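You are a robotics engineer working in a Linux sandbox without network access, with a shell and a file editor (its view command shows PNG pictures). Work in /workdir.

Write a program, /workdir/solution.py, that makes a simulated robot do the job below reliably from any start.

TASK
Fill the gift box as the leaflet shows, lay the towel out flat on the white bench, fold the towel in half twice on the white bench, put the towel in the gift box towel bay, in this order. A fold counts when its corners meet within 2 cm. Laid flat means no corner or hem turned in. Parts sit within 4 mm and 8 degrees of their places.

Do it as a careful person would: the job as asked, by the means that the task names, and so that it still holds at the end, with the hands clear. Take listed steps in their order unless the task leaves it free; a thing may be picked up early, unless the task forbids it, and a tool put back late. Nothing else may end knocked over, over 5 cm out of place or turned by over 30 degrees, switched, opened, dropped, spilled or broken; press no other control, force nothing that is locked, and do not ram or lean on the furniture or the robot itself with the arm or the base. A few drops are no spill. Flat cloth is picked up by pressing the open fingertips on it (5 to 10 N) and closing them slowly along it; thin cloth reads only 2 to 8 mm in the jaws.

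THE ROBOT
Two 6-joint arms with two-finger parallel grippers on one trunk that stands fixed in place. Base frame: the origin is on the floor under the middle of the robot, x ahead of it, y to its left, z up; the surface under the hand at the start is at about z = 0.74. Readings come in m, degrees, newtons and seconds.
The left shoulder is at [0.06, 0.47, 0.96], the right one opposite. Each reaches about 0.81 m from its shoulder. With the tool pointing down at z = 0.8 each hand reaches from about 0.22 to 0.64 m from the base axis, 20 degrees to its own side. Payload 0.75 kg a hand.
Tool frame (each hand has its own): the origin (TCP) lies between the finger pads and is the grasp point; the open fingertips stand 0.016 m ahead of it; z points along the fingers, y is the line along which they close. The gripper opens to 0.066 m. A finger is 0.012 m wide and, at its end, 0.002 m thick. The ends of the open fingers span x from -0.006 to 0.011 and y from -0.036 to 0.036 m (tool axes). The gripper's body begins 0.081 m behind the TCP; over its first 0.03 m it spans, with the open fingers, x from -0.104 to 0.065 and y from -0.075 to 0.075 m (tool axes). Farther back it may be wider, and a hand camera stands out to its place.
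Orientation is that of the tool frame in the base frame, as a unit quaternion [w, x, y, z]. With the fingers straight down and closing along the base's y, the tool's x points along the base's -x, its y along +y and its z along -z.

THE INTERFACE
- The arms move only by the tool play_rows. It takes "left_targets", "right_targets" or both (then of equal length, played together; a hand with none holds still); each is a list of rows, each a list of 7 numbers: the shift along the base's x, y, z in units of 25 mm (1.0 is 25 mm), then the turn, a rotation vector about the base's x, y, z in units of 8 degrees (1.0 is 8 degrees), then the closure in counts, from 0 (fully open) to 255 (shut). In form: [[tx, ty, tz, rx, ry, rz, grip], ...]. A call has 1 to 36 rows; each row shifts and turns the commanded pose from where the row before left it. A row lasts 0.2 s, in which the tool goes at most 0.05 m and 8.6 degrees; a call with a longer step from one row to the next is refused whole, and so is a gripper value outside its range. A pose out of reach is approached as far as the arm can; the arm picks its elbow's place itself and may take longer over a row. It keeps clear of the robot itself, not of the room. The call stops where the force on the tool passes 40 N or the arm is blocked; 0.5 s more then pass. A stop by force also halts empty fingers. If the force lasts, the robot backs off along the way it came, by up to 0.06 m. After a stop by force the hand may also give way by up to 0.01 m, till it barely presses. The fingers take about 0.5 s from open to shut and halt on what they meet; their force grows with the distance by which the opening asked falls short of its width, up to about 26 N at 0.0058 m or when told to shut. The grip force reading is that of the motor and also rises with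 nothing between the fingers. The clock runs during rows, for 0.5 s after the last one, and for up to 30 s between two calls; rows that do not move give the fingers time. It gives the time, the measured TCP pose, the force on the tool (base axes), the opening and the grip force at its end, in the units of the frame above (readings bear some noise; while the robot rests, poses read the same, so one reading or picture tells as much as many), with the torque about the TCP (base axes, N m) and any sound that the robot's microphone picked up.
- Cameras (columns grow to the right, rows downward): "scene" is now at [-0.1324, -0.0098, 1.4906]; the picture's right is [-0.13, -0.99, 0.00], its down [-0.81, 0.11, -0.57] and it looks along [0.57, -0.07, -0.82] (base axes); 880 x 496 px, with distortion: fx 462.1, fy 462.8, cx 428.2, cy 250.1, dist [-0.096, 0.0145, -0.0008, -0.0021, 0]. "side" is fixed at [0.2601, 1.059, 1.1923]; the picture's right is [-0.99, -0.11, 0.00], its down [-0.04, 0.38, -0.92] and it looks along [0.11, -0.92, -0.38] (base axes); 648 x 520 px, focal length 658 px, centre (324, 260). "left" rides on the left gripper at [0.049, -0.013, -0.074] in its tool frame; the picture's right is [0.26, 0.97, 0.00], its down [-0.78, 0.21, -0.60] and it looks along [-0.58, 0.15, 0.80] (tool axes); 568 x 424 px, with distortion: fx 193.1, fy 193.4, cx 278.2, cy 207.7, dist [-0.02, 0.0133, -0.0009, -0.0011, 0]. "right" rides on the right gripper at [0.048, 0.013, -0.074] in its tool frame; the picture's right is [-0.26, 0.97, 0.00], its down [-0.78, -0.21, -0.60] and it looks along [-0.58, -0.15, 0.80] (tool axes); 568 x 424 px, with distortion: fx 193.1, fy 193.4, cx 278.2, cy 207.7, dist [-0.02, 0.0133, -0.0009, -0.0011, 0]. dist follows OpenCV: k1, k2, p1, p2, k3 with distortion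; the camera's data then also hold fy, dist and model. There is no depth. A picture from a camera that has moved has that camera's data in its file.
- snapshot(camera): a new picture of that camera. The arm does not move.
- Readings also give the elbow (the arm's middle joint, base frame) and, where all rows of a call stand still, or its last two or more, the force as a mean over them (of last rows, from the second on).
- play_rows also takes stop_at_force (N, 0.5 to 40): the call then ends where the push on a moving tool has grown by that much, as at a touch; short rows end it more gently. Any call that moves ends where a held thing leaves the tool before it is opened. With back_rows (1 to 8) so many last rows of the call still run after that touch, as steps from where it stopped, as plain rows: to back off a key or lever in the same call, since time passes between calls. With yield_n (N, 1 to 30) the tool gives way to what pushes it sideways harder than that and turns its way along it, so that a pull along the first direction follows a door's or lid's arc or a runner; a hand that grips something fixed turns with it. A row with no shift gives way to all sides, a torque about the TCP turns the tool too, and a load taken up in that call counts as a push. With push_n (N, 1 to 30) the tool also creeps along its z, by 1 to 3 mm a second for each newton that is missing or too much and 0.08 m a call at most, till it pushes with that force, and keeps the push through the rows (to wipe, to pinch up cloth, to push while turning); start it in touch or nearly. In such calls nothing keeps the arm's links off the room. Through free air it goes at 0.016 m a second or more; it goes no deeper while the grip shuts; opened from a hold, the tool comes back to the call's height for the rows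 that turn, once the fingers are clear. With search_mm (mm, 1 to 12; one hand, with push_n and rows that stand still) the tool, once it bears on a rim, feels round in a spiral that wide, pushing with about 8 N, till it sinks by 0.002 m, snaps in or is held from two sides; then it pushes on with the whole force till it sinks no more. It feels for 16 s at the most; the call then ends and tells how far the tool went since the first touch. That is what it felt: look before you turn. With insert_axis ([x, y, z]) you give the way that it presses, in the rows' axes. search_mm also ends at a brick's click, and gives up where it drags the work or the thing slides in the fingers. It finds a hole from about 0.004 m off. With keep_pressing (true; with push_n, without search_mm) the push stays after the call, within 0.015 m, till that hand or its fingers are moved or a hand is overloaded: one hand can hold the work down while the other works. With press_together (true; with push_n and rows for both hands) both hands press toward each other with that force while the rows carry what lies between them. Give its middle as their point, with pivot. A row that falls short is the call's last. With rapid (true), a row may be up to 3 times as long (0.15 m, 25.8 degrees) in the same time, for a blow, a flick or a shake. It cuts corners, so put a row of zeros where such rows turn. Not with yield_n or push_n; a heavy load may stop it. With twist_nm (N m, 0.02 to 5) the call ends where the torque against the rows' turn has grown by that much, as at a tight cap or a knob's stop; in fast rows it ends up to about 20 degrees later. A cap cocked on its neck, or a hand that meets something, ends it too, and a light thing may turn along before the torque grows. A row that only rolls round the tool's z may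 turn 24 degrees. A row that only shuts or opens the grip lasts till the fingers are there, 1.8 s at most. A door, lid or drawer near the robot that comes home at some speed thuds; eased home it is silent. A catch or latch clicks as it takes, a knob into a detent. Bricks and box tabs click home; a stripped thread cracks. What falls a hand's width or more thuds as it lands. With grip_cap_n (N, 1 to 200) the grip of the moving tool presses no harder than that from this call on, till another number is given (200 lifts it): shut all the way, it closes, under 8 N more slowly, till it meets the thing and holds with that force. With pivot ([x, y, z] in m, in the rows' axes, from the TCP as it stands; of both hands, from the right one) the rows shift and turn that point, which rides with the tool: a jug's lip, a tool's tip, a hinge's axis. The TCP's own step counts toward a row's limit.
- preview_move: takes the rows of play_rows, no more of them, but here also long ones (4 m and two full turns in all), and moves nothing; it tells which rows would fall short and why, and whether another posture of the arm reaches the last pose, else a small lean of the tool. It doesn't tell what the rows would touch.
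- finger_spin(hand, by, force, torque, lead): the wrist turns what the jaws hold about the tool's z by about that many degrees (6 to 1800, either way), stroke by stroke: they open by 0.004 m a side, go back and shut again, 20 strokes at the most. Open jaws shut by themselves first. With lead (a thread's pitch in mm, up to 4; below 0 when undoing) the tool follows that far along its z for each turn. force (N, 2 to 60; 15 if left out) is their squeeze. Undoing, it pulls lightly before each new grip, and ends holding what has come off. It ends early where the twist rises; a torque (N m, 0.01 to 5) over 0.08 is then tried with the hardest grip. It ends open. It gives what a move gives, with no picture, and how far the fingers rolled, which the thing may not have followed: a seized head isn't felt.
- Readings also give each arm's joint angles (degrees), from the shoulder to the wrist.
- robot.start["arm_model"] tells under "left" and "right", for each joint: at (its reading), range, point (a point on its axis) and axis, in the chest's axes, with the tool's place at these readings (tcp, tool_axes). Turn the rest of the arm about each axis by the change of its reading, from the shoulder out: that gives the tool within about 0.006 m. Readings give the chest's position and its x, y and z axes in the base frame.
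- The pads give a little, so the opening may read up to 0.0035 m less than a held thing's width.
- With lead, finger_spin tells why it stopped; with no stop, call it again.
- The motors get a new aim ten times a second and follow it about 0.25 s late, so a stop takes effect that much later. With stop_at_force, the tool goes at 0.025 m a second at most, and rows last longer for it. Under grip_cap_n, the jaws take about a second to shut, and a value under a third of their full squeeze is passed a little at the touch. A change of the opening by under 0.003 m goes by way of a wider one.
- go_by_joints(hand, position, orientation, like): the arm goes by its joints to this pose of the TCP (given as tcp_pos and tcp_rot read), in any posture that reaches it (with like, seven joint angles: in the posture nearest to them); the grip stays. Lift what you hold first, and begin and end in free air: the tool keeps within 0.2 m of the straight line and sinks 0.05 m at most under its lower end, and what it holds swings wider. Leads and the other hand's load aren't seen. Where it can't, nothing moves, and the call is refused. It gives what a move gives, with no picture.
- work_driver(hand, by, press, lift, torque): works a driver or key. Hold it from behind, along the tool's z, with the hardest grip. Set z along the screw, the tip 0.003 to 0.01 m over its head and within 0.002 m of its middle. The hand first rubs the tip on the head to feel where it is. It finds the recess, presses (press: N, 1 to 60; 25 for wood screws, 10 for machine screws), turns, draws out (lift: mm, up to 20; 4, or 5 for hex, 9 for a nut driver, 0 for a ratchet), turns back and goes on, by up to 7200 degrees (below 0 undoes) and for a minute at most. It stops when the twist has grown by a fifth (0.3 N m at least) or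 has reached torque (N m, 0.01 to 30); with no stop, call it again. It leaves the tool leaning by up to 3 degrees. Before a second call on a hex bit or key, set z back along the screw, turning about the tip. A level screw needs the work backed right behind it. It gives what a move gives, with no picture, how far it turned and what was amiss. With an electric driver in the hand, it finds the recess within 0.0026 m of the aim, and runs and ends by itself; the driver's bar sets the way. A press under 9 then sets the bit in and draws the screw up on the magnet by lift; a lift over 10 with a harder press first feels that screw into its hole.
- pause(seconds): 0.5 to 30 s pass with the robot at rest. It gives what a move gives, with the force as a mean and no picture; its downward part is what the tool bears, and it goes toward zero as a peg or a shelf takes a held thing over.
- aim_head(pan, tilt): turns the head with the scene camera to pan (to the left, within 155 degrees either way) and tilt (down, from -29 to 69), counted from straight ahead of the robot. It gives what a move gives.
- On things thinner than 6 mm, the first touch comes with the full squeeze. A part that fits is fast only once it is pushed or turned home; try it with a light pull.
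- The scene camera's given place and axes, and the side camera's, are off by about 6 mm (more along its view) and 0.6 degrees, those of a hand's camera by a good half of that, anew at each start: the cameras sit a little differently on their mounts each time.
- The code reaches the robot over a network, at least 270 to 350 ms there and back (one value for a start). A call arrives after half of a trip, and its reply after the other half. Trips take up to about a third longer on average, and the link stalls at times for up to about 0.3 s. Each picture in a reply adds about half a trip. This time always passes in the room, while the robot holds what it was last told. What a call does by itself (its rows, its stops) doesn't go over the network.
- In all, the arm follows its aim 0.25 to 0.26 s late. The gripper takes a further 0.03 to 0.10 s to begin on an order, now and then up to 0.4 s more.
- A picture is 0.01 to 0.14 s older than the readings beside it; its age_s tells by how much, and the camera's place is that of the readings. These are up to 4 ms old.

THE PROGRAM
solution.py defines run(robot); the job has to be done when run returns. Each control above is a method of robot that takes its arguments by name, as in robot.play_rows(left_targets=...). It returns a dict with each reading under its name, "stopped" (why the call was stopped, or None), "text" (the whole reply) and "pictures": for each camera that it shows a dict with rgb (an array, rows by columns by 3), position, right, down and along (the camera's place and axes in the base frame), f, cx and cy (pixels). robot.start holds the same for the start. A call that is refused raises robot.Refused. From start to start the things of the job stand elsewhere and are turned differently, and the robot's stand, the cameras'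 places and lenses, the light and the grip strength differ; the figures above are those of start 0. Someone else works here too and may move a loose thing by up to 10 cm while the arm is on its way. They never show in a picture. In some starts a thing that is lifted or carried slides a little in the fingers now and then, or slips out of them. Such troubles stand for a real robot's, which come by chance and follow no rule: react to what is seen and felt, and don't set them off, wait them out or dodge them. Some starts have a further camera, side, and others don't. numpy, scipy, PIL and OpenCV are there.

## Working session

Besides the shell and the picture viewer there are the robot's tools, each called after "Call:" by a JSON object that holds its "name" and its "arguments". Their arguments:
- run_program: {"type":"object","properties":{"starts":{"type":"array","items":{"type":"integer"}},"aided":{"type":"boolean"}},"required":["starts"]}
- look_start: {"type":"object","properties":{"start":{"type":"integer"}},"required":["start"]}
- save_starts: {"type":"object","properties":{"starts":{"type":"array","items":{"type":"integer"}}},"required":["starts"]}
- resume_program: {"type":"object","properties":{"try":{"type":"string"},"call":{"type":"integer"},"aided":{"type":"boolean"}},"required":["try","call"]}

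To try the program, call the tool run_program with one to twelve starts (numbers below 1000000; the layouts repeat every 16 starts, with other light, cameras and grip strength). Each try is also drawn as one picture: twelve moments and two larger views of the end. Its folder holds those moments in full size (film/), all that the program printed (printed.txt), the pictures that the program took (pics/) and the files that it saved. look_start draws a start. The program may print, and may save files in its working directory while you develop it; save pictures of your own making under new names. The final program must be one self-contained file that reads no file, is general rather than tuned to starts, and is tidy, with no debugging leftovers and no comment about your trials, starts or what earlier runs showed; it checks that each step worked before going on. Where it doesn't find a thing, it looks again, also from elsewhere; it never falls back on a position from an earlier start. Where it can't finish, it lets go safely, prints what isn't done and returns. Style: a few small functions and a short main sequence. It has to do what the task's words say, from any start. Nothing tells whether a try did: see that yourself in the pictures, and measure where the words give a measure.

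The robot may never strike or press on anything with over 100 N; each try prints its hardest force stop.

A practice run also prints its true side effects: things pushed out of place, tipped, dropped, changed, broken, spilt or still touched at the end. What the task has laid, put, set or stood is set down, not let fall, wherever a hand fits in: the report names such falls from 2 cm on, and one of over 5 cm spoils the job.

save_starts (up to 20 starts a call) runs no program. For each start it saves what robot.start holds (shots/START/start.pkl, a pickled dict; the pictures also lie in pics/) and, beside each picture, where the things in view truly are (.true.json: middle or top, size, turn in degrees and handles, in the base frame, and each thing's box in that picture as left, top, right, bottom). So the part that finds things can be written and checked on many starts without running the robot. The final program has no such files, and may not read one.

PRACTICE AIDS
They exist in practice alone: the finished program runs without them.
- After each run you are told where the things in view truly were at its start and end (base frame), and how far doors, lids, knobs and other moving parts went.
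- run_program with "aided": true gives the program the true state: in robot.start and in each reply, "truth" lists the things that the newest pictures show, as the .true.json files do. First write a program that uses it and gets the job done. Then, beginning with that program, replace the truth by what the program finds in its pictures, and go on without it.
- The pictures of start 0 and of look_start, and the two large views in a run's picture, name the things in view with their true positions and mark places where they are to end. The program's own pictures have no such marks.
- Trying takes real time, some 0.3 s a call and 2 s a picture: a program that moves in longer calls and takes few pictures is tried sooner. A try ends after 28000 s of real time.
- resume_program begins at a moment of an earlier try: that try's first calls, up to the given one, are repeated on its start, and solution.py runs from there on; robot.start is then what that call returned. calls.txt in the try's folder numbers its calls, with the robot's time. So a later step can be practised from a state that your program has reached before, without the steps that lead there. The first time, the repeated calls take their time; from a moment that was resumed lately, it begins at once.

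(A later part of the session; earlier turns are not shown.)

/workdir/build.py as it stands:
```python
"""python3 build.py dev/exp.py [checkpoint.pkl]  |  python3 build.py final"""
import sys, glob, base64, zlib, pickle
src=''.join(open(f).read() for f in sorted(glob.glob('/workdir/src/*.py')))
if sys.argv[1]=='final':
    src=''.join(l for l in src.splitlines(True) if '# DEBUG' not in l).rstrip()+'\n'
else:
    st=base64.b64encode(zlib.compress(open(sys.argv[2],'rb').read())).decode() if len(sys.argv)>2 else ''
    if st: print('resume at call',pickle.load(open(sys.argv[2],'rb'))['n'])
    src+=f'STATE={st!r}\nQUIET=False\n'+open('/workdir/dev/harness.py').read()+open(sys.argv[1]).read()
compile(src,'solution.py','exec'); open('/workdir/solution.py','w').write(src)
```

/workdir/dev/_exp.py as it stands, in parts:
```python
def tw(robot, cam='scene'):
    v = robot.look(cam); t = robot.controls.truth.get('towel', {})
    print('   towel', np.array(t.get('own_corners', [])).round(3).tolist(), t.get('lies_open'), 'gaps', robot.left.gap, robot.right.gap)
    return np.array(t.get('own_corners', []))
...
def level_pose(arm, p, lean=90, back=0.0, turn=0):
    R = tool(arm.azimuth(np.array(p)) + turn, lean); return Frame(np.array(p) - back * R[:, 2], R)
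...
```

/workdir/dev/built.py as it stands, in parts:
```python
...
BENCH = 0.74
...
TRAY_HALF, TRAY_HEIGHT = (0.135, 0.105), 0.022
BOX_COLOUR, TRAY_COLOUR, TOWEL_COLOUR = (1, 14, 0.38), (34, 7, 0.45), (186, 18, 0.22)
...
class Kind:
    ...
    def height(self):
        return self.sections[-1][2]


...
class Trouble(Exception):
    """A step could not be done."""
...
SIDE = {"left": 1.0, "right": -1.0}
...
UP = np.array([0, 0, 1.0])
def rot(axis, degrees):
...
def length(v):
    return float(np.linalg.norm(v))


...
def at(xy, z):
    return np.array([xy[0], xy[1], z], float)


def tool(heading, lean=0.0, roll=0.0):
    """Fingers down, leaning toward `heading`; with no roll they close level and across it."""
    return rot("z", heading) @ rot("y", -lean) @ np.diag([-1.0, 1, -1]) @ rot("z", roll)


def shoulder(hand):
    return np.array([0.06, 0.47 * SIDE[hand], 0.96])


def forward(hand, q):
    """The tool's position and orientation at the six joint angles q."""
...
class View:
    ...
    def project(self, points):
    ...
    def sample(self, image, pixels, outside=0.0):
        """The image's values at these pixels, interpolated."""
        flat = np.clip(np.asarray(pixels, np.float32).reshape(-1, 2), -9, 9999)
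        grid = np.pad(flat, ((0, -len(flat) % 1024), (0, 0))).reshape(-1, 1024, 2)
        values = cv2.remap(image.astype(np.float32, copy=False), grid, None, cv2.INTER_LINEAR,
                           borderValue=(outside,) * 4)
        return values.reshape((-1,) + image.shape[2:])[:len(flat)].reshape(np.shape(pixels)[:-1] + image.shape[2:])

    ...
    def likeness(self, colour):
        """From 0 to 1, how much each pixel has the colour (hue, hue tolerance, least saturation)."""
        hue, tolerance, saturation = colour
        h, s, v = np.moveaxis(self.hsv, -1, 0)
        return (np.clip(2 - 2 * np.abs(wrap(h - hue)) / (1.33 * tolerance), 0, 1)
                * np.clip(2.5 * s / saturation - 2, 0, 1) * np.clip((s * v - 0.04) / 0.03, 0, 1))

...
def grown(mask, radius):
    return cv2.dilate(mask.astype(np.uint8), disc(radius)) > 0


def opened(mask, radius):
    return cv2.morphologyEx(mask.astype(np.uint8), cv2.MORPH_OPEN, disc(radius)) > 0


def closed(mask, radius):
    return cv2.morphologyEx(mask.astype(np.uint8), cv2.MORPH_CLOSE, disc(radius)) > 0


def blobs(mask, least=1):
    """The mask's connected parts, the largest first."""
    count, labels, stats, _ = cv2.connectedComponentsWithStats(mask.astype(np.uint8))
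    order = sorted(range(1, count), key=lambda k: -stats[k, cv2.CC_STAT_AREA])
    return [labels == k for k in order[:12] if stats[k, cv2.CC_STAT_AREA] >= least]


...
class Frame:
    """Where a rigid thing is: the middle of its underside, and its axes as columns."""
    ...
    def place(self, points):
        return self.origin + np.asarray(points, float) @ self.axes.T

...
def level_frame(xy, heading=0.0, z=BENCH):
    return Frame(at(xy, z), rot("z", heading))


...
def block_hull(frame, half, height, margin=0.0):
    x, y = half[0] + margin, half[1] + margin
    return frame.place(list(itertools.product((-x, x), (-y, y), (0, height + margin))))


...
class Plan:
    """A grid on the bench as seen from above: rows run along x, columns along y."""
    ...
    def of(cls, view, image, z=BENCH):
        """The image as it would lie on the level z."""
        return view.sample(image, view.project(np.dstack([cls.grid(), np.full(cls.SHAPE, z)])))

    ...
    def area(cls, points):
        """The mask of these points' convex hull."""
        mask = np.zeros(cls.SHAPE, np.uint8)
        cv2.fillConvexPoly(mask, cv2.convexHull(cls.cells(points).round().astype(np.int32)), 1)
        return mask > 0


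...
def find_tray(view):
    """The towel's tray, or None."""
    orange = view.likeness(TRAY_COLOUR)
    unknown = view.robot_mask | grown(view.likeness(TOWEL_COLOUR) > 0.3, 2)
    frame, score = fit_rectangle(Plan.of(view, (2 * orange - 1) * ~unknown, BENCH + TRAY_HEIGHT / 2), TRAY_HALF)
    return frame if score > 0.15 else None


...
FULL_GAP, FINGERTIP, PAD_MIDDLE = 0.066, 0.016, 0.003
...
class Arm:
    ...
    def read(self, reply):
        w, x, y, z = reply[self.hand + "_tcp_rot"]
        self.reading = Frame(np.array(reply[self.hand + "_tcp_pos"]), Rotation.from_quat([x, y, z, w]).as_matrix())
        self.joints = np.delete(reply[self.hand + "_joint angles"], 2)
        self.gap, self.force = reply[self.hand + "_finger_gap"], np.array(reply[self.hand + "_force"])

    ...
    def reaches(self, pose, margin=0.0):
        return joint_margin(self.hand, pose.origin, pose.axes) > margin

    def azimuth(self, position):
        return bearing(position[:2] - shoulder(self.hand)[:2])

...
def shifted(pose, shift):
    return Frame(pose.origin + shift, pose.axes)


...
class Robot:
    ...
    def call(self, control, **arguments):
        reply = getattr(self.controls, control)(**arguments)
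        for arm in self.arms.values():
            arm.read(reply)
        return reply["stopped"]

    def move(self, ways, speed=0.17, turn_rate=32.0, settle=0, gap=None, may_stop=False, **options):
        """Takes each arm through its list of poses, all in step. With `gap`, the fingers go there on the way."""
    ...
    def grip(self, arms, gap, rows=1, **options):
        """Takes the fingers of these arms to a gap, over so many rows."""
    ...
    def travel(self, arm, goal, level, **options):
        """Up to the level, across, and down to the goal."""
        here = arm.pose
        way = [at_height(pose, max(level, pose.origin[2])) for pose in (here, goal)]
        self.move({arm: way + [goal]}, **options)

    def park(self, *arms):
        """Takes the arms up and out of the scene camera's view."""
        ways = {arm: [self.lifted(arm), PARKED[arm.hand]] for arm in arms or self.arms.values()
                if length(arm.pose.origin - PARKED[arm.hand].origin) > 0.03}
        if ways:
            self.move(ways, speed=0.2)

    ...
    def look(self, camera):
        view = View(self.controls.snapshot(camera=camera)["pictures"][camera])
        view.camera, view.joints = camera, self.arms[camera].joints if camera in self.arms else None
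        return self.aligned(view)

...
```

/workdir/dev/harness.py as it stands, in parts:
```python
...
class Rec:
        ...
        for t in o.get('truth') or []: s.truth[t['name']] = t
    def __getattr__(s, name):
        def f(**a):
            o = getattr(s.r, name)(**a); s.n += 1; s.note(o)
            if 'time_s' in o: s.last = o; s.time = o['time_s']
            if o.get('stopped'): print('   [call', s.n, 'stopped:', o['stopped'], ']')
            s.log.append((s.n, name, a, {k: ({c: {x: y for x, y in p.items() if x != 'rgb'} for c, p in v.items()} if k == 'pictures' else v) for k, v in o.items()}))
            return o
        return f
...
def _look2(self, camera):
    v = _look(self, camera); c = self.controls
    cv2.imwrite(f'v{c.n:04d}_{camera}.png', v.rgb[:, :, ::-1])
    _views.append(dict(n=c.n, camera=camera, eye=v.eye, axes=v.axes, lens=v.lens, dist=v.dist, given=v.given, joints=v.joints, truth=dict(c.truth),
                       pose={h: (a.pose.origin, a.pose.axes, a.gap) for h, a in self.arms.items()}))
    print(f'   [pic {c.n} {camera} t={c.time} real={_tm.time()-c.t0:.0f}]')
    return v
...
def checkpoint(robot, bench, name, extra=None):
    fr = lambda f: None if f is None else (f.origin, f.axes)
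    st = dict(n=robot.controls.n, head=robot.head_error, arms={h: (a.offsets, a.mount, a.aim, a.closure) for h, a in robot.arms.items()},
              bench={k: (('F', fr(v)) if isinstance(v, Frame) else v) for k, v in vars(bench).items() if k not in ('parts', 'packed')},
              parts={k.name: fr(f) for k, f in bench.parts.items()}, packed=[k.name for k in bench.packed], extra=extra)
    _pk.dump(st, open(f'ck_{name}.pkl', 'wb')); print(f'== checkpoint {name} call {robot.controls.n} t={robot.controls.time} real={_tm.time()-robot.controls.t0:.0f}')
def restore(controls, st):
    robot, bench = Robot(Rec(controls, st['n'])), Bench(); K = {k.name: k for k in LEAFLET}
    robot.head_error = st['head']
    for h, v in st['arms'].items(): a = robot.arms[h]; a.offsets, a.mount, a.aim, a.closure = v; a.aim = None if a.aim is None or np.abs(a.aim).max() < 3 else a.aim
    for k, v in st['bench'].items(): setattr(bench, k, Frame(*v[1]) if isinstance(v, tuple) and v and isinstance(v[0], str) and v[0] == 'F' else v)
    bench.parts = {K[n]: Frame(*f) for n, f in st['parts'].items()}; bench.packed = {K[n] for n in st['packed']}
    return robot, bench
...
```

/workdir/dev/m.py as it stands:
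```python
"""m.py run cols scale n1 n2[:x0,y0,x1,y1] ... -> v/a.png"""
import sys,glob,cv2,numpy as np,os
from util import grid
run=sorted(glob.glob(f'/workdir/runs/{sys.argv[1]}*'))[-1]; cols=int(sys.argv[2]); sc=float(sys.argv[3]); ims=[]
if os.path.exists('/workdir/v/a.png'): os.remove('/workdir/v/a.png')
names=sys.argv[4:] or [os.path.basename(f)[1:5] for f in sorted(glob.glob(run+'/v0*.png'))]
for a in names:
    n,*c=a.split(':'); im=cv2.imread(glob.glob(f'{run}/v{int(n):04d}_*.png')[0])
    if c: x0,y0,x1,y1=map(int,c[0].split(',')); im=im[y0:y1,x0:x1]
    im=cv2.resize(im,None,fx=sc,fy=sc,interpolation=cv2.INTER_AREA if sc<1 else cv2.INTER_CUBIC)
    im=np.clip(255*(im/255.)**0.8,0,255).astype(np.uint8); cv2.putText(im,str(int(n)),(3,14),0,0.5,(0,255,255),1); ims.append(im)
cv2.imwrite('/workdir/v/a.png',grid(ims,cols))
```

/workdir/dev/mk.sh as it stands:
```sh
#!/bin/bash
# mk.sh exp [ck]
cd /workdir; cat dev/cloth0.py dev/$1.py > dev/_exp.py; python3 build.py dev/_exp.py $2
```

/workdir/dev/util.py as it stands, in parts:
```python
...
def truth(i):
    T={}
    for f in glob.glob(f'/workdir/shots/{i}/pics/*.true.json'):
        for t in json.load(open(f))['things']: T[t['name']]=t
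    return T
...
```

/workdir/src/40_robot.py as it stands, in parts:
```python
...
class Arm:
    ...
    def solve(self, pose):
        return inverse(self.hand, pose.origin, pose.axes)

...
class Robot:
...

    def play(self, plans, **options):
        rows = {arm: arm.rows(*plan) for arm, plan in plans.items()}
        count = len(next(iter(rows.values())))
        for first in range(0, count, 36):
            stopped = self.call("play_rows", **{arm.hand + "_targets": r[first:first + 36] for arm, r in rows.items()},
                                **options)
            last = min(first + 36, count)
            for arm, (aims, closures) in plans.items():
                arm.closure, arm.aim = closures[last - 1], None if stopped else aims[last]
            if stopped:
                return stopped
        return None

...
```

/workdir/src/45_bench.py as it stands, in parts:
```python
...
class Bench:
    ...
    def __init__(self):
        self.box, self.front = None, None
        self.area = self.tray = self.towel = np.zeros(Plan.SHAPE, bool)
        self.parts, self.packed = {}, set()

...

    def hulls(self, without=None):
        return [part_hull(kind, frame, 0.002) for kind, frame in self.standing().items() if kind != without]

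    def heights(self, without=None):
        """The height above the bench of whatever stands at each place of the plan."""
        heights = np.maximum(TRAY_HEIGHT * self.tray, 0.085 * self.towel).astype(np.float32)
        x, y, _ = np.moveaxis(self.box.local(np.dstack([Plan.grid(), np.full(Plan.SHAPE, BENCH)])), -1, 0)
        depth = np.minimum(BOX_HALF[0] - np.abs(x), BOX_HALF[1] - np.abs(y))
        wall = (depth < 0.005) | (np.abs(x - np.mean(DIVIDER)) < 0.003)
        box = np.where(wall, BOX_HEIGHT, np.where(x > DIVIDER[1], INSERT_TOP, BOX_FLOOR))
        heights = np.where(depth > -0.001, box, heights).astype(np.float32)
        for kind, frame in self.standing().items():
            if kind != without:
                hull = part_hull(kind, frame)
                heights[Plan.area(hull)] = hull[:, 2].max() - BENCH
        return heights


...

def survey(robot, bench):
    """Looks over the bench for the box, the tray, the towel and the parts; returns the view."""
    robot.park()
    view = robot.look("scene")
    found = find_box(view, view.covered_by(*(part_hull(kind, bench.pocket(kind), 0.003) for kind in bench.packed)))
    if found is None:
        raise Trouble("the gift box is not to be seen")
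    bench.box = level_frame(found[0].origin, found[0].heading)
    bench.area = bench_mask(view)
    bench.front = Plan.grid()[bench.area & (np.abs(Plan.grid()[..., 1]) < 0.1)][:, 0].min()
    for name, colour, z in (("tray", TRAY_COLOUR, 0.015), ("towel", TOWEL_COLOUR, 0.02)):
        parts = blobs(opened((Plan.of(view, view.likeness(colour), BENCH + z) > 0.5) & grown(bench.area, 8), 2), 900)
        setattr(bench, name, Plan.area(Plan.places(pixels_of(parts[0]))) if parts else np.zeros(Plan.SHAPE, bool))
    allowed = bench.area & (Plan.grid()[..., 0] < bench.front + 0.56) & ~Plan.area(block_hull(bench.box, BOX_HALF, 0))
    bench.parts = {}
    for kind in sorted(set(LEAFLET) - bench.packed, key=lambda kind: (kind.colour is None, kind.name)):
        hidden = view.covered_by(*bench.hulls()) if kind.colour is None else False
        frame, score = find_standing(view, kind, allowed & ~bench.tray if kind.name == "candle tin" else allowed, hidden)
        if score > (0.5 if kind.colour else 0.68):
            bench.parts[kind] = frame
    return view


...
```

View /workdir/v/a.png

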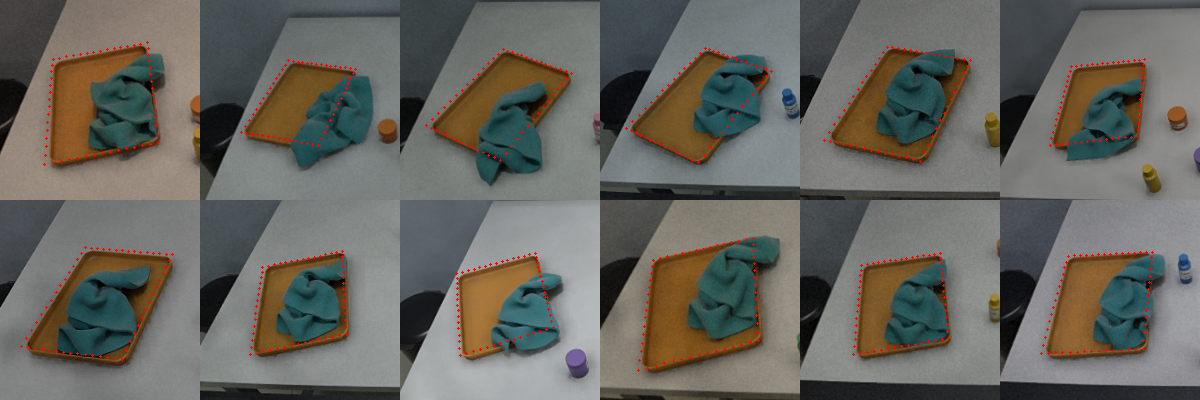

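```bash
cd /workdir && python3 - <<'EOF'
p='src/45_bench.py'; s=open(p).read()
s=s.replace('''        self.box, self.front = None, None
        self.area = self.tray = self.towel = np.zeros(Plan.SHAPE, bool)
''','''        self.box = self.tray = self.front = None
        self.area = self.towel = np.zeros(Plan.SHAPE, bool)
''')
s=s.replace('''    def hulls(self, without=None):''','''    def tray_area(self):
        return Plan.area(block_hull(self.tray, TRAY_HALF, 0)) if self.tray else np.zeros(Plan.SHAPE, bool)

    def hulls(self, without=None):''')
s=s.replace("np.maximum(TRAY_HEIGHT * self.tray, 0.085 * self.towel)","np.maximum(TRAY_HEIGHT * self.tray_area(), 0.085 * self.towel)")
a=s.index('    for name, colour, z in (("tray"'); b=s.index("    allowed = bench.area")
s=s[:a]+'''    bench.tray, bench.towel = find_tray(view) or bench.tray, towel_area(view, bench, 0.02)
'''+s[b:]
s=s.replace("allowed & ~bench.tray if kind.name","allowed & ~grown(bench.tray_area(), 4) if kind.name")
s=s.replace('''def survey(robot, bench):''','''def towel_area(view, bench, height):
    """The part of the plan that the towel covers, if its outline lies at this height."""
    teal = (Plan.of(view, view.likeness(TOWEL_COLOUR), BENCH + height) > 0.5) & grown(bench.area, 30)
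    parts = blobs(closed(opened(teal, 1), 2), 600)
    return parts[0] if parts else np.zeros(Plan.SHAPE, bool)


def survey(robot, bench):''')
open(p,'w').write(s)
p='dev/harness.py'; s=open(p).read()
s=s.replace("    bench.parts = {K[n]","    if isinstance(bench.tray, np.ndarray): bench.tray = None\n    bench.parts = {K[n]")
open(p,'w').write(s)
EOF
cat > src/60_cloth.py <<'EOF'
# ---------------------------------------------------------------- handling cloth

def fingertips_at(xy, heading, lean, z=BENCH):
    axes = tool(heading, lean)
    return Frame(at(xy, z) - axes @ [PAD_MIDDLE, 0, FINGERTIP], axes)


def least_lean(arm, places, margin=2.0):
    """The least lean with which the fingertips reach all these (place, heading); None if there is none."""
    for lean in range(0, 43, 3):
        poses = [fingertips_at(xy, heading, lean, BENCH + z) for xy, heading in places for z in (0, 0.07)]
        if all(arm.reaches(pose, margin) for pose in poses):
            return lean
    return None


def depth_in(mask):
    """For each place of the plan, how far it lies inside the mask."""
    return cv2.distanceTransform(mask.astype(np.uint8), cv2.DIST_L2, 5) * Plan.CELL


def pinch(robot, arm, pose, force=6):
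    """Presses the open fingertips on the cloth at this pose and closes them slowly along it."""
    robot.move({arm: [shifted(pose, 0.012 * UP), shifted(pose, 0.002 * UP)]}, speed=0.05, may_stop=True)
    closures = np.r_[[arm.closure] * 2, np.linspace(arm.closure, 255, 8), 255, 255]
    robot.call("play_rows", **{arm.hand + "_targets": [[0, 0, 0, 0, 0, 0, int(c)] for c in closures]}, push_n=force,
               insert_axis=[0, 0, -1])
    arm.closure, arm.aim = 255, None
    print("  pinch", arm.hand, arm.gap, 1000 * (arm.pose.origin - pose.origin), arm.force)  # DEBUG


def heap_grip(robot, bench):
    """The arm and the pose with which to take hold of the towel well inside its outline and off the tray's rim."""
    tray, grid, options = bench.tray_area(), Plan.grid(), []
    off_rim = np.minimum(depth_in(tray) + depth_in(~tray), 0.03)
    for arm, turn in itertools.product(robot.arms.values(), range(-60, 61, 15)):
        heading = arm.azimuth(grid[bench.towel].mean(0)) + turn
        across = np.round(0.035 / Plan.CELL * rot("z", heading)[:2, 1]).astype(int)
        clear = np.minimum.reduce([np.roll(off_rim, side * across, (0, 1)) for side in (-1, 0, 1)])
        reach = np.linalg.norm(grid - shoulder(arm.hand)[:2], axis=2)
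        worth = (np.minimum(depth_in(bench.towel), 0.04) + 1.5 * clear - 0.3 * np.maximum(reach, 0.5) - ~bench.towel)
        _, best, _, cell = cv2.minMaxLoc(worth.astype(np.float32))
        lean = least_lean(arm, [(Plan.places(cell), heading)])
        if lean is not None:
            options.append((best - abs(turn) / 20000, arm, fingertips_at(Plan.places(cell), heading, lean, BENCH + 0.008)))
    if not options:
        raise Trouble("the towel lies out of reach")
    return max(options, key=lambda option: option[0])[1:]


def take_heap(robot, bench):
    """Grips the towel anywhere; returns the arm that holds it."""
    survey(robot, bench)
    if not bench.towel.any():
        raise Trouble("the towel is not to be seen")
    arm, pose = heap_grip(robot, bench)
    robot.travel(arm, shifted(pose, 0.09 * UP), BENCH + 0.15, gap=FULL_GAP)
    robot.move({arm: [pose]}, speed=0.07, may_stop=True)
    robot.grip([arm], 0.0, rows=5)
    robot.move({arm: [shifted(arm.pose, 0.1 * UP)]}, speed=0.1)
    print("  heap", arm.hand, pose.origin, arm.gap)  # DEBUG
    if arm.gap < 0.001:
        raise Trouble("the fingers missed the towel")
    return arm


def tray_grip(tray):
    return fingertips_at(tray.place([0.003 - TRAY_HALF[0], 0, 0]), tray.heading - 90, 0, BENCH + 0.008)


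def slide_tray(robot, bench, goal):
    """Takes the tray by its near rim and slides it to the goal."""
    arm = robot.left
    for _ in range(3):
        robot.travel(arm, shifted(tray_grip(bench.tray), 0.06 * UP), BENCH + 0.14, settle=1, gap=0.04)
        expected, bench.tray = bench.tray, find_tray(robot.look(arm.hand)) or bench.tray
        print("  tray", bench.tray.origin - expected.origin, bench.tray.heading - expected.heading)  # DEBUG
        if length(bench.tray.origin - expected.origin) < 0.02:
            break
    robot.move({arm: [shifted(tray_grip(bench.tray), 0.03 * UP), tray_grip(bench.tray)]}, speed=0.06)
    robot.grip([arm], 0.0, rows=3)
    print("  tray gap", arm.gap)  # DEBUG
    robot.move({arm: [shifted(tray_grip(goal), 0.001 * UP)]}, speed=0.08, turn_rate=15)
    robot.grip([arm], 0.03)
    robot.move({arm: [shifted(arm.pose, 0.05 * UP)]}, speed=0.1)


def tray_siding(robot, bench):
    """A place for the tray behind the part of the bench that the towel needs."""
    left_edge = Plan.grid()[bench.area & (np.abs(Plan.grid()[..., 0] - bench.front - 0.4) < 0.05)][:, 1].max()
    y = min(left_edge - 0.125, shoulder("left")[1])
    places = [level_frame((bench.front + depth + TRAY_HALF[0], y)) for depth in np.arange(0.39, 0.3, -0.005)]
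    return next((place for place in places if robot.left.reaches(shifted(tray_grip(place), 0.06 * UP), 1.0)), places[-1])


EOF
cat > dev/e_t5.py <<'EOF'
def experiment(robot, bench, extra):
    L, R = robot.left, robot.right
    arm = take_heap(robot, bench); home = bench.tray
    spot = np.array([bench.front + 0.15, 0.0])
    h = arm.azimuth(spot)
    robot.move({arm: [fingertips_at(arm.pose.origin, h, 25, 1.08), fingertips_at(spot, h, 25, 1.08), fingertips_at(spot, h, 15, BENCH + 0.04)]}, speed=0.12)
    robot.grip([arm], FULL_GAP)
    robot.move({arm: [shifted(arm.pose, 0.1 * UP)]})
    survey(robot, bench)
    goal = tray_siding(robot, bench); print(goal.origin, bench.front)
    slide_tray(robot, bench, goal)
    checkpoint(robot, bench, 'tray', (home.origin, home.axes))
    arm = take_heap(robot, bench)
    other = L if arm is R else R
    robot.move({arm: [level_pose(arm, (0.42, 0.05, 1.1), 45), level_pose(arm, (0.42, 0.05, 1.3), 80)]}, speed=0.12, settle=2)
    tw(robot)
    checkpoint(robot, bench, 'hang', (home.origin, home.axes))
EOF
dev/mk.sh e_t5 runs/011_start0/ck_items.pkl
```

```text
resume at call 156
```

Call:
{"name": "resume_program", "arguments": {"try": "011_start0", "call": 156, "aided": true}}

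```text
start 0: the program ran to its end; ended at 362 s after 25 calls; force stops 0; side effects: gift tray was pushed out of place; gift towel is still touched; picture: runs/016_start0/film.png
truly, at the start (base frame, m): gift box middle [0.45, -0.369, 0.758], turned -173.0 degrees; shampoo bottle middle [0.556, 0.012, 0.781], turned -158.0 degrees; body wash bottle middle [0.474, -0.049, 0.781], turned 112.0 degrees; lotion bottle middle [0.564, -0.171, 0.781], turned 162.0 degrees; bath oil bottle middle [0.348, 0.114, 0.781], turned 98.0 degrees; bath salt jar middle [0.326, -0.02, 0.766], turned -52.0 degrees; hand cream jar middle [0.459, -0.162, 0.763], turned -168.0 degrees; candle tin middle [0.445, 0.122, 0.761], turned -161.0 degrees; towel middle [0.457, 0.279, 0.773], its own corners [[0.359, 0.289, 0.747], [0.447, 0.339, 0.747], [0.6, 0.235, 0.757], [0.488, 0.351, 0.798]], 23% lying open; white bench top [0.59, -0.08, 0.74], turned -90.0 degrees; gift box towel bay top [0.519, -0.36, 0.744], turned -173.0 degrees; towel tray middle [0.476, 0.334, 0.751], turned -75.0 degrees
truly, at the end (base frame, m): gift box middle [0.451, -0.366, 0.758], turned -173.0 degrees; shampoo bottle middle [0.335, -0.476, 0.785], turned -163.0 degrees; body wash bottle middle [0.325, -0.414, 0.785], turned 78.0 degrees; lotion bottle middle [0.319, -0.353, 0.785], turned -154.0 degrees; bath oil bottle middle [0.311, -0.29, 0.785], turned 69.0 degrees; bath salt jar middle [0.399, -0.459, 0.77], turned -110.0 degrees; hand cream jar middle [0.388, -0.374, 0.767], turned 170.0 degrees; candle tin middle [0.379, -0.291, 0.765], turned -69.0 degrees; towel middle [0.45, 0.08, 1.263], its own corners [[0.406, 0.106, 1.183], [0.493, 0.115, 1.299], [0.517, 0.125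, 1.139], [0.414, 0.123, 1.333]], 11% lying open; white bench top [0.59, -0.08, 0.74], turned -90.0 degrees; gift box towel bay top [0.52, -0.357, 0.744], turned -173.0 degrees
   [pic 157 scene t=286.4 real=2]
  heap left [0.41 0.28 0.76] 0.013
   [pic 166 scene t=315.4 real=94]
[0.77 0.39 0.74] 0.24
   [pic 168 left t=322.1 real=102]
  tray [0.01 0.01 0.  ] 2.0
  tray gap 0.0026
== checkpoint tray call 173 t=335.5 real=120
   [pic 175 scene t=340.8 real=126]
  heap right [ 0.37 -0.03  0.76] 0.0141
   [pic 181 scene t=360.9 real=187]
   towel [[0.406, 0.106, 1.183], [0.493, 0.115, 1.298], [0.523, 0.123, 1.139], [0.414, 0.123, 1.333]] 0.11 gaps 0.0296 0.0136
== checkpoint hang call 181 t=360.9 real=187
end t=360.9 real=187
```

```bash
cd /workdir && cat > dev/ma.sh <<'EOF'
#!/bin/bash
# ma.sh run cols scale [skip]
cd /workdir; python3 dev/m.py $1 $2 $3 $(ls runs/$1*/ | grep '^v0' | tail -n +$((${4:-0}+1)) | sed -E 's/v0*([0-9]+)_scene.*/\1:130,30,698,454/; s/v0*([0-9]+)_side.*/\1:40,60,608,484/; s/v0*([0-9]+)_.*/\1/')
EOF
chmod +x dev/ma.sh; dev/ma.sh 016 3 0.65
```

```text
(no output)
```

View /workdir/v/a.png

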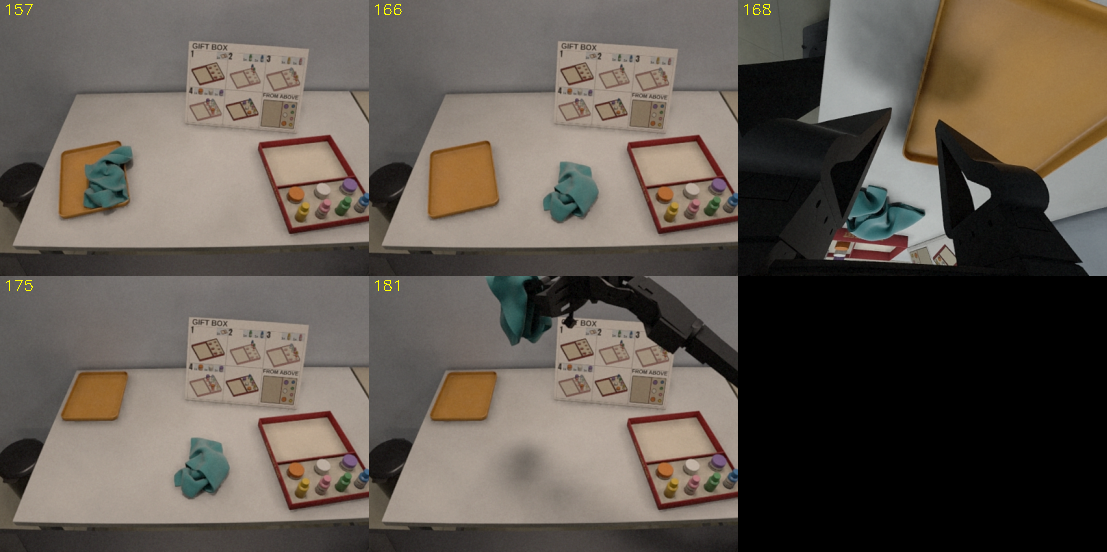

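```bash
cd /workdir && cat > src/65_hang.py <<'EOF'
# ---------------------------------------------------------------- finding the towel's corners in the air

HANGING_PLACE = np.array([0.39, 0.04, 1.43])


def pointing(arm, position, lean):
    """The tool at this position, leaning straight away from its shoulder."""
    return Frame(np.array(position, float), tool(arm.azimuth(np.array(position)), lean))


def steepest(arm, position):
    """The tool at this position, as nearly upright as the arm allows."""
    poses = [pointing(arm, position, lean) for lean in range(0, 121, 5)]
    return next((pose for pose in poses if arm.reaches(pose, 4)), poses[-1])


def outline_gaps(view, points):
    """How far each point lies outside the towel's outline in this view, and whether the view can tell."""
    teal = opened(view.likeness(TOWEL_COLOUR) > 0.4, 1)
    pixels, scale = view.project(points), np.linalg.norm(points - view.eye, axis=1) / view.lens[0, 0]
    gaps = view.sample(cv2.distanceTransform((~teal).astype(np.uint8), cv2.DIST_L2, 5), pixels)
    shown = (view.sample(view.robot_mask & ~teal, pixels, 1.0) < 0.5) & ((points - view.eye) @ view.axes[:, 2] > 0.02)
    return gaps * scale * shown, shown


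def lowest_tip(views, grip):
    """The lowest point of the towel that hangs from `grip`, carved out of its outlines; None if there is none."""
    low, high = grip - [0.15, 0.15, 0.58], grip + [0.15, 0.15, -0.08]
    for step in (0.006, 0.0015):
        points = np.stack(np.meshgrid(*(np.arange(a, b, step) for a, b in zip(low, high))), -1).reshape(-1, 3)
        gaps, shown = zip(*(outline_gaps(view, points) for view in views))
        cost = points[:, 2] + 3 * np.linalg.norm(gaps, axis=0)
        cost[(np.sum(shown, 0) < max(len(views) - 1, 2)) | (np.max(gaps, 0) > 0.01)] = np.inf
        if np.isinf(cost.min()):
            return None
        tip = points[cost < cost.min() + step].mean(0) if step < 0.002 else points[np.argmin(cost)]
        low, high = tip - 0.018, tip + 0.018
    return tip


def rough_tip(view, grip):
    """The towel's lowest point in the scene camera's view, taken to hang plumb; None if nothing hangs there."""
    plumb = grip - np.arange(0.05, 0.6, 0.005)[:, None] * UP
    rows = plumb[:, None] + np.arange(-0.12, 0.12, 0.003)[:, None] * [0, 1, 0]
    covered = (view.sample(view.likeness(TOWEL_COLOUR), view.project(rows)) > 0.5).sum(1) > 1
    return plumb[covered][-1] if covered.sum() > 5 else None


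def take_lowest_tip(robot, holder, arm):
    """Has `arm` grip the lowest tip of the towel that the other hand holds up; returns how far below it hung."""
    grip, views = holder.pose.origin, [robot.look("scene")]
    tip = rough_tip(views[0], grip)
    if tip is None:
        raise Trouble("the towel slipped out of the fingers")
    print("  rough", tip)  # DEBUG
    for turn in (-25, 22):
        way = rot("z", arm.azimuth(grip) + turn * SIDE[arm.hand])[:, 0]
        robot.swing({arm: pointing(arm, at(grip - 0.15 * way, max(tip[2] + 0.02, BENCH + 0.16)), 72)}, gap=FULL_GAP)
        views.append(robot.look(arm.hand))
        found = lowest_tip(views, grip)
        tip = tip if found is None else found
        print("  tip", found, robot.controls.near(tip))  # DEBUG
    for back in (0.09, 0.035):
        goal = pointing(arm, tip + 0.013 * UP, 92)
        robot.move({arm: [shifted(goal, -back * goal.axes[:, 2])]}, speed=0.1)
        views.append(robot.look(arm.hand))
        tip = lowest_tip(views, grip)
        if tip is None:
            raise Trouble("the towel's lowest corner is not to be seen")
        print("  tip", tip, robot.controls.near(tip))  # DEBUG
    goal = pointing(arm, tip + 0.013 * UP, 92)
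    robot.move({arm: [shifted(goal, 0.001 * goal.axes[:, 2])]}, speed=0.05)
    robot.grip([arm], 0.0, rows=4)
    print("  took", arm.gap, grip[2] - tip[2])  # DEBUG
    return grip[2] - tip[2]


def hand_over(robot, giver, taker):
    """Lets the towel go with one hand, and hangs it up with the other."""
    level = max(taker.pose.origin[2], 1.14)
    robot.move({taker: [pointing(taker, (0.39, 0.04 + 0.04 * SIDE[taker.hand], level), 60)],
                giver: [pointing(giver, (0.39, 0.04 + 0.06 * SIDE[giver.hand], level), 60)]}, speed=0.14)
    robot.grip([giver], FULL_GAP)
    away = pointing(giver, (0.33, 0.04 + 0.22 * SIDE[giver.hand], level + 0.03), 40)
    robot.move({giver: [away, away], taker: [taker.pose, steepest(taker, HANGING_PLACE)]}, speed=0.14, settle=4)


EOF
python3 - <<'EOF'
p='/workdir/src/40_robot.py'; s=open(p).read()
s=s.replace('''    def play(self, plans, **options):''','''    def swing(self, goals, **options):
        """Takes the arms to these poses with every joint turning evenly."""
        ends = {arm: (arm.solve(arm.pose), arm.solve(goal)) for arm, goal in goals.items()}
        self.move({arm: [Frame(*forward(arm.hand, q)) for q in np.linspace(*ends[arm], 13)[1:]] for arm in goals},
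                  **options)

    def play(self, plans, **options):''')
open(p,'w').write(s)
p='/workdir/dev/harness.py'; s=open(p).read()
s=s.replace('''    def __getattr__(s, name):''','''    def near(s, p):
        c = np.array(s.truth.get('towel', {}).get('own_corners', []))
        if not len(c) or p is None: return ''
        k = int(np.argmin(np.linalg.norm(c - p, axis=1))); return f'corner {k} off {((p - c[k]) * 1000).round()} (z {c[:, 2]})'
    def __getattr__(s, name):''')
s=s.replace("print(f'   [pic {c.n} {camera} t={c.time} real={_tm.time()-c.t0:.0f}]')","print(f'   [{c.n} {camera}]')")
open(p,'w').write(s)
p='/workdir/src/60_cloth.py'; s=open(p).read()
s=s.replace('''def heap_grip(robot, bench):
    """The arm and the pose with which to take hold of the towel well inside its outline and off the tray's rim."""
''','''def heap_grip(robot, bench):
    """The arm and the pose with which to take hold of an outer part of the towel, off the tray's rim."""
''')
s=s.replace('''        worth = (np.minimum(depth_in(bench.towel), 0.04) + 1.5 * clear - 0.3 * np.maximum(reach, 0.5) - ~bench.towel)
''','''        worth = (np.minimum(depth_in(bench.towel), 0.022) + clear + 0.1 * outward - 0.3 * np.maximum(reach, 0.55)
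                 - ~bench.towel)
''')
s=s.replace('''    for arm, turn in itertools.product(robot.arms.values(), range(-60, 61, 15)):''','''    outward = np.linalg.norm(grid - grid[bench.towel].mean(0), axis=2)
    for arm, turn in itertools.product(robot.arms.values(), range(-60, 61, 15)):''')
s=s.replace("np.round(0.035 / Plan.CELL","np.round(0.02 / Plan.CELL")
s=s.replace('''    robot.travel(arm, shifted(pose, 0.09 * UP), BENCH + 0.15, gap=FULL_GAP)
    robot.move({arm: [pose]}, speed=0.07, may_stop=True)
    robot.grip([arm], 0.0, rows=5)
''','''    robot.travel(arm, shifted(pose, 0.07 * UP), BENCH + 0.15, gap=0.036)
    pinch(robot, arm, pose)
''')
open(p,'w').write(s)
EOF
cat > dev/e_t6.py <<'EOF'
def experiment(robot, bench, extra):
    L, R = robot.left, robot.right
    arm = take_heap(robot, bench)
    other = L if arm is R else R
    robot.move({arm: [steepest(arm, at(HANGING_PLACE, 1.1)), steepest(arm, at(HANGING_PLACE, 1.36))]}, speed=0.14, settle=4)
    checkpoint(robot, bench, 'hang', extra)
    take_lowest_tip(robot, arm, other)
    hand_over(robot, arm, other)
    checkpoint(robot, bench, 'hangA', extra)
    take_lowest_tip(robot, other, arm)
    checkpoint(robot, bench, 'diag', extra)
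EOF
dev/mk.sh e_t6 runs/016_start0/ck_tray.pkl
```

```text
resume at call 173
```

Call:
{"name": "resume_program", "arguments": {"try": "016_start0", "call": 173, "aided": true}}

```text
start 0: the program ran to its end; ended at 407 s after 32 calls; force stops 0; side effects: gift tray was pushed out of place; gift towel is still touched; picture: runs/017_start0/film.png
truly, at the start (base frame, m): gift box middle [0.45, -0.369, 0.758], turned -173.0 degrees; shampoo bottle middle [0.556, 0.012, 0.781], turned -158.0 degrees; body wash bottle middle [0.474, -0.049, 0.781], turned 112.0 degrees; lotion bottle middle [0.564, -0.171, 0.781], turned 162.0 degrees; bath oil bottle middle [0.348, 0.114, 0.781], turned 98.0 degrees; bath salt jar middle [0.326, -0.02, 0.766], turned -52.0 degrees; hand cream jar middle [0.459, -0.162, 0.763], turned -168.0 degrees; candle tin middle [0.445, 0.122, 0.761], turned -161.0 degrees; towel middle [0.457, 0.279, 0.773], its own corners [[0.359, 0.289, 0.747], [0.447, 0.339, 0.747], [0.6, 0.235, 0.757], [0.488, 0.351, 0.798]], 23% lying open; white bench top [0.59, -0.08, 0.74], turned -90.0 degrees; gift box towel bay top [0.519, -0.36, 0.744], turned -173.0 degrees; towel tray middle [0.476, 0.334, 0.751], turned -75.0 degrees
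truly, at the end (base frame, m): gift box middle [0.451, -0.366, 0.758], turned -173.0 degrees; shampoo bottle middle [0.335, -0.476, 0.785], turned -163.0 degrees; body wash bottle middle [0.325, -0.414, 0.785], turned 78.0 degrees; lotion bottle middle [0.319, -0.353, 0.785], turned -154.0 degrees; bath oil bottle middle [0.311, -0.29, 0.785], turned 69.0 degrees; bath salt jar middle [0.399, -0.459, 0.77], turned -110.0 degrees; hand cream jar middle [0.388, -0.374, 0.767], turned 170.0 degrees; candle tin middle [0.379, -0.291, 0.765], turned -69.0 degrees; towel middle [0.384, 0.066, 1.208], its own corners [[0.376, 0.06, 0.96], [0.364, 0.104, 1.051], [0.393, 0.047, 1.416], [0.424, 0.03, 1.253]], 11% lying open; white bench top [0.59, -0.08, 0.74], turned -90.0 degrees; gift box towel bay top [0.52, -0.357, 0.744], turned -173.0 degrees
   [175 scene]
  pinch left 0.0046 [5.06 2.05 0.16] [-3.7  9.2  8.5]
  heap left [0.33 0.01 0.76] 0.0046
== checkpoint hang call 180 t=362.6 real=54
   [181 scene]
  rough [0.39 0.04 1.06]
   [183 right]
  tip [0.52 0.05 1.  ] corner 2 off [ 73.  73. -16.] (z [1.26 1.14 1.01 1.1 ])
   [185 right]
  tip [ 0.45 -0.02  1.02] corner 2 off [ 0. -2.  5.] (z [1.26 1.14 1.01 1.1 ])
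   [187 right]
  tip [ 0.45 -0.02  1.02] corner 2 off [-1. -3.  5.] (z [1.26 1.14 1.01 1.1 ])
   [189 right]
  tip [ 0.45 -0.02  1.02] corner 2 off [-1. -3.  5.] (z [1.26 1.14 1.01 1.1 ])
  took 0.0022 0.334666666666666
== checkpoint hangA call 194 t=391.4 real=137
   [195 scene]
  rough [0.39 0.04 0.95]
   [197 left]
  tip [0.38 0.05 0.96] corner 0 off [0. 1. 4.] (z [0.96 1.05 1.42 1.25])
   [199 left]
  tip [0.38 0.06 0.96] corner 0 off [ 1. -6.  5.] (z [0.96 1.05 1.42 1.25])
   [201 left]
  tip [0.38 0.05 0.96] corner 0 off [ 0. -1.  4.] (z [0.96 1.05 1.42 1.25])
   [203 left]
  tip [0.38 0.06 0.96] corner 0 off [ 1. -4.  3.] (z [0.96 1.05 1.42 1.25])
  took 0.0024 0.4650000000000003
== checkpoint diag call 205 t=407.2 real=172
end t=407.2 real=172
```

```bash
cd /workdir && cat > dev/e_t7.py <<'EOF'
def experiment(robot, bench, extra):
    L, R = robot.left, robot.right
    def both(x, z, yl, yr, lean=20): return {L: Frame(np.array([x, yl, z]), tool(-60, lean)), R: Frame(np.array([x, yr, z]), tool(55, lean))}
    robot.move({L: [pointing(L, (0.36, 0.22, 1.12), 45)], R: [pointing(R, (0.36, -0.06, 1.2), 55)]}, speed=0.14)
    yl, yr = 0.42, -0.08
    robot.move({a: [p] for a, p in both(0.28, 1.08, yl, yr, 25).items()}, speed=0.12, settle=3)
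    tw(robot); robot.look('side'); print(L.force, R.force)
    W = [both(0.29, 1.03, yl, yr), both(0.35, 0.99, yl, yr), both(0.55, 0.80, yl, yr), both(0.56, 0.772, yl, yr)]
    robot.move({a: [w[a] for w in W] for a in (L, R)}, speed=0.12, settle=1)
    tw(robot)
    checkpoint(robot, bench, 'crown', extra)
    robot.grip([L], 0.04)
    robot.move({L: [shifted(L.pose, [0, 0.03, 0.02]), shifted(L.pose, [0, 0.05, 0.1])]})
    robot.park(L)
    tw(robot); robot.look('side')
    checkpoint(robot, bench, 'crown2', extra)
EOF
dev/mk.sh e_t7 runs/017_start0/ck_diag.pkl
```

```text
resume at call 205
```

Call:
{"name": "resume_program", "arguments": {"try": "017_start0", "call": 205, "aided": true}}

```text
start 0: the program ran to its end; ended at 430 s after 11 calls; force stops 0; side effects: gift tray was pushed out of place; gift towel is still touched; picture: runs/018_start0/film.png
truly, at the start (base frame, m): gift box middle [0.45, -0.369, 0.758], turned -173.0 degrees; shampoo bottle middle [0.556, 0.012, 0.781], turned -158.0 degrees; body wash bottle middle [0.474, -0.049, 0.781], turned 112.0 degrees; lotion bottle middle [0.564, -0.171, 0.781], turned 162.0 degrees; bath oil bottle middle [0.348, 0.114, 0.781], turned 98.0 degrees; bath salt jar middle [0.326, -0.02, 0.766], turned -52.0 degrees; hand cream jar middle [0.459, -0.162, 0.763], turned -168.0 degrees; candle tin middle [0.445, 0.122, 0.761], turned -161.0 degrees; towel middle [0.457, 0.279, 0.773], its own corners [[0.359, 0.289, 0.747], [0.447, 0.339, 0.747], [0.6, 0.235, 0.757], [0.488, 0.351, 0.798]], 23% lying open; white bench top [0.59, -0.08, 0.74], turned -90.0 degrees; gift box towel bay top [0.519, -0.36, 0.744], turned -173.0 degrees; towel tray middle [0.476, 0.334, 0.751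], turned -75.0 degrees
truly, at the end (base frame, m): gift box middle [0.451, -0.366, 0.758], turned -173.0 degrees; shampoo bottle middle [0.335, -0.476, 0.785], turned -163.0 degrees; body wash bottle middle [0.325, -0.414, 0.785], turned 78.0 degrees; lotion bottle middle [0.319, -0.353, 0.785], turned -154.0 degrees; bath oil bottle middle [0.311, -0.29, 0.785], turned 69.0 degrees; bath salt jar middle [0.399, -0.459, 0.77], turned -110.0 degrees; hand cream jar middle [0.388, -0.374, 0.767], turned 170.0 degrees; candle tin middle [0.379, -0.291, 0.765], turned -69.0 degrees; towel middle [0.545, 0.171, 0.748], its own corners [[0.623, 0.423, 0.759], [0.41, 0.296, 0.749], [0.557, -0.087, 0.765], [0.419, 0.047, 0.743]], 60% lying open; white bench top [0.59, -0.08, 0.74], turned -90.0 degrees; gift box towel bay top [0.52, -0.357, 0.744], turned -173.0 degrees; leaflet middle [0.797, -0.179, 0.873], turned -98.0 degrees
   [208 scene]
   towel [[0.271, 0.436, 1.084], [0.312, 0.299, 0.879], [0.275, -0.083, 1.07], [0.297, 0.054, 0.905]] 0.19 gaps 0.0024 0.0022
   [209 side]
[ 0.8 -3.   4.3] [1.8 0.9 3.9]
   [211 scene]
   towel [[0.549, 0.436, 0.774], [0.41, 0.298, 0.749], [0.556, -0.086, 0.765], [0.421, 0.048, 0.743]] 0.54 gaps 0.0024 0.0022
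== checkpoint crown call 211 t=420.5 real=63
   [215 scene]
   towel [[0.623, 0.423, 0.759], [0.41, 0.296, 0.749], [0.556, -0.087, 0.765], [0.419, 0.047, 0.743]] 0.6 gaps 0.0403 0.0022
   [216 side]
== checkpoint crown2 call 216 t=428.5 real=96
end t=428.5 real=96
```

```bash
cd /workdir && dev/ma.sh 018 3 0.8
```

```text
(no output)
```

View /workdir/v/a.png

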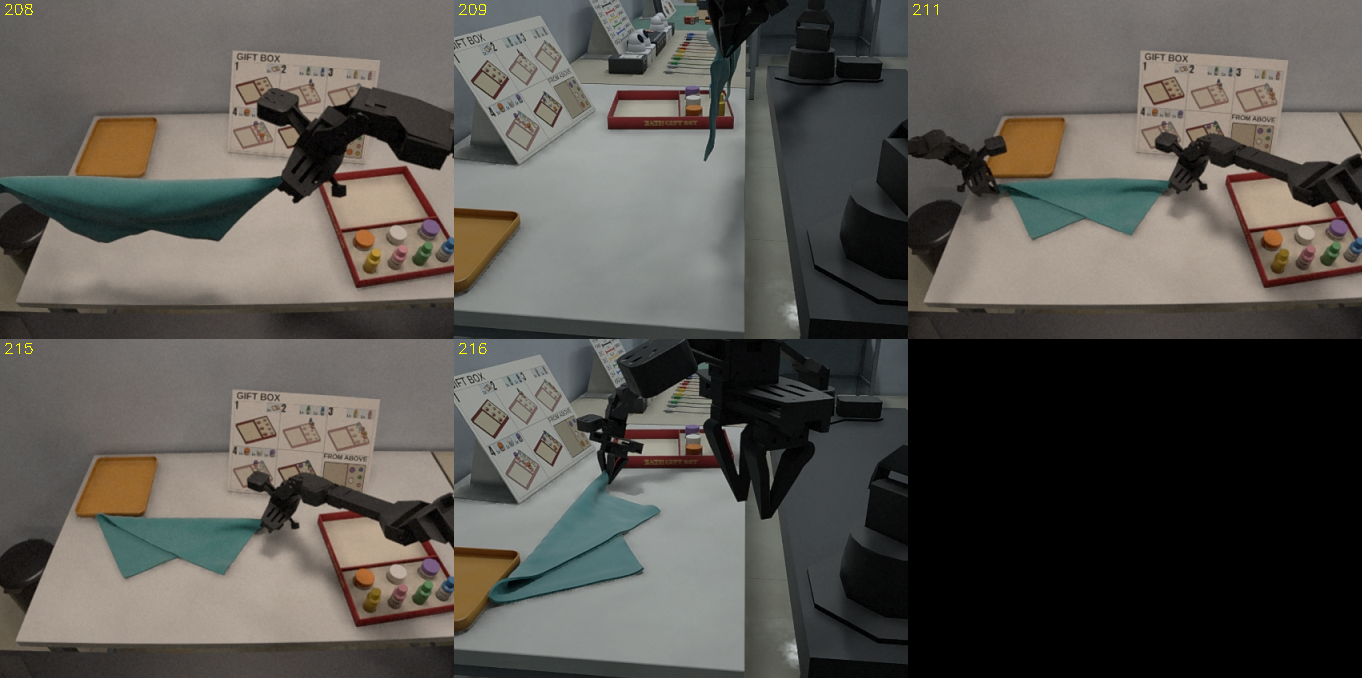

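```bash
cd /workdir && cat > dev/e_t8.py <<'EOF'
def experiment(robot, bench, extra):
    L, R = robot.left, robot.right
    c = np.array([0.41, 0.296]) + [0.0015, -0.003]; h = -19
    p = fingertips_at(c + 0.028 * rot('z', h)[:2, 0], h, 0)
    robot.travel(L, shifted(p, 0.05 * UP), BENCH + 0.12, gap=0.036, settle=1)
    tw(robot, 'left')
    pinch(robot, L, p)
    robot.move({L: [shifted(L.pose, 0.04 * UP)]}, speed=0.06)
    tw(robot, 'left')
    yl, yr = 0.335, -0.075
    def both(x, z, lean=20): return {L: Frame(np.array([x, yl, z]), tool(-35, lean)), R: Frame(np.array([x, yr, z]), tool(50, lean))}
    robot.move({a: [p] for a, p in both(0.55, 1.09, 30).items()}, speed=0.12, settle=3)
    tw(robot); robot.look('side'); print(L.force, R.force)
    checkpoint(robot, bench, 'edge', extra)
    W = [both(0.58, 1.07, 32), both(0.53, 1.02, 25), both(0.29, 0.80), both(0.275, 0.772)]
    robot.move({a: [w[a] for w in W] for a in (L, R)}, speed=0.12, settle=1)
    tw(robot)
    checkpoint(robot, bench, 'laid', extra)
    robot.grip([L, R], 0.04, rows=3)
    robot.move({L: [shifted(L.pose, [-0.015, 0.015, 0.02]), shifted(L.pose, [-0.02, 0.03, 0.1])], R: [shifted(R.pose, [-0.015, -0.015, 0.02]), shifted(R.pose, [-0.02, -0.03, 0.1])]})
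    robot.park()
    c = tw(robot); robot.look('side'); print(np.linalg.norm(c - np.roll(c, 1, 0), axis=1) * 1000)
    checkpoint(robot, bench, 'flat', extra)
EOF
dev/mk.sh e_t8 runs/018_start0/ck_crown2.pkl
```

```text
resume at call 216
```

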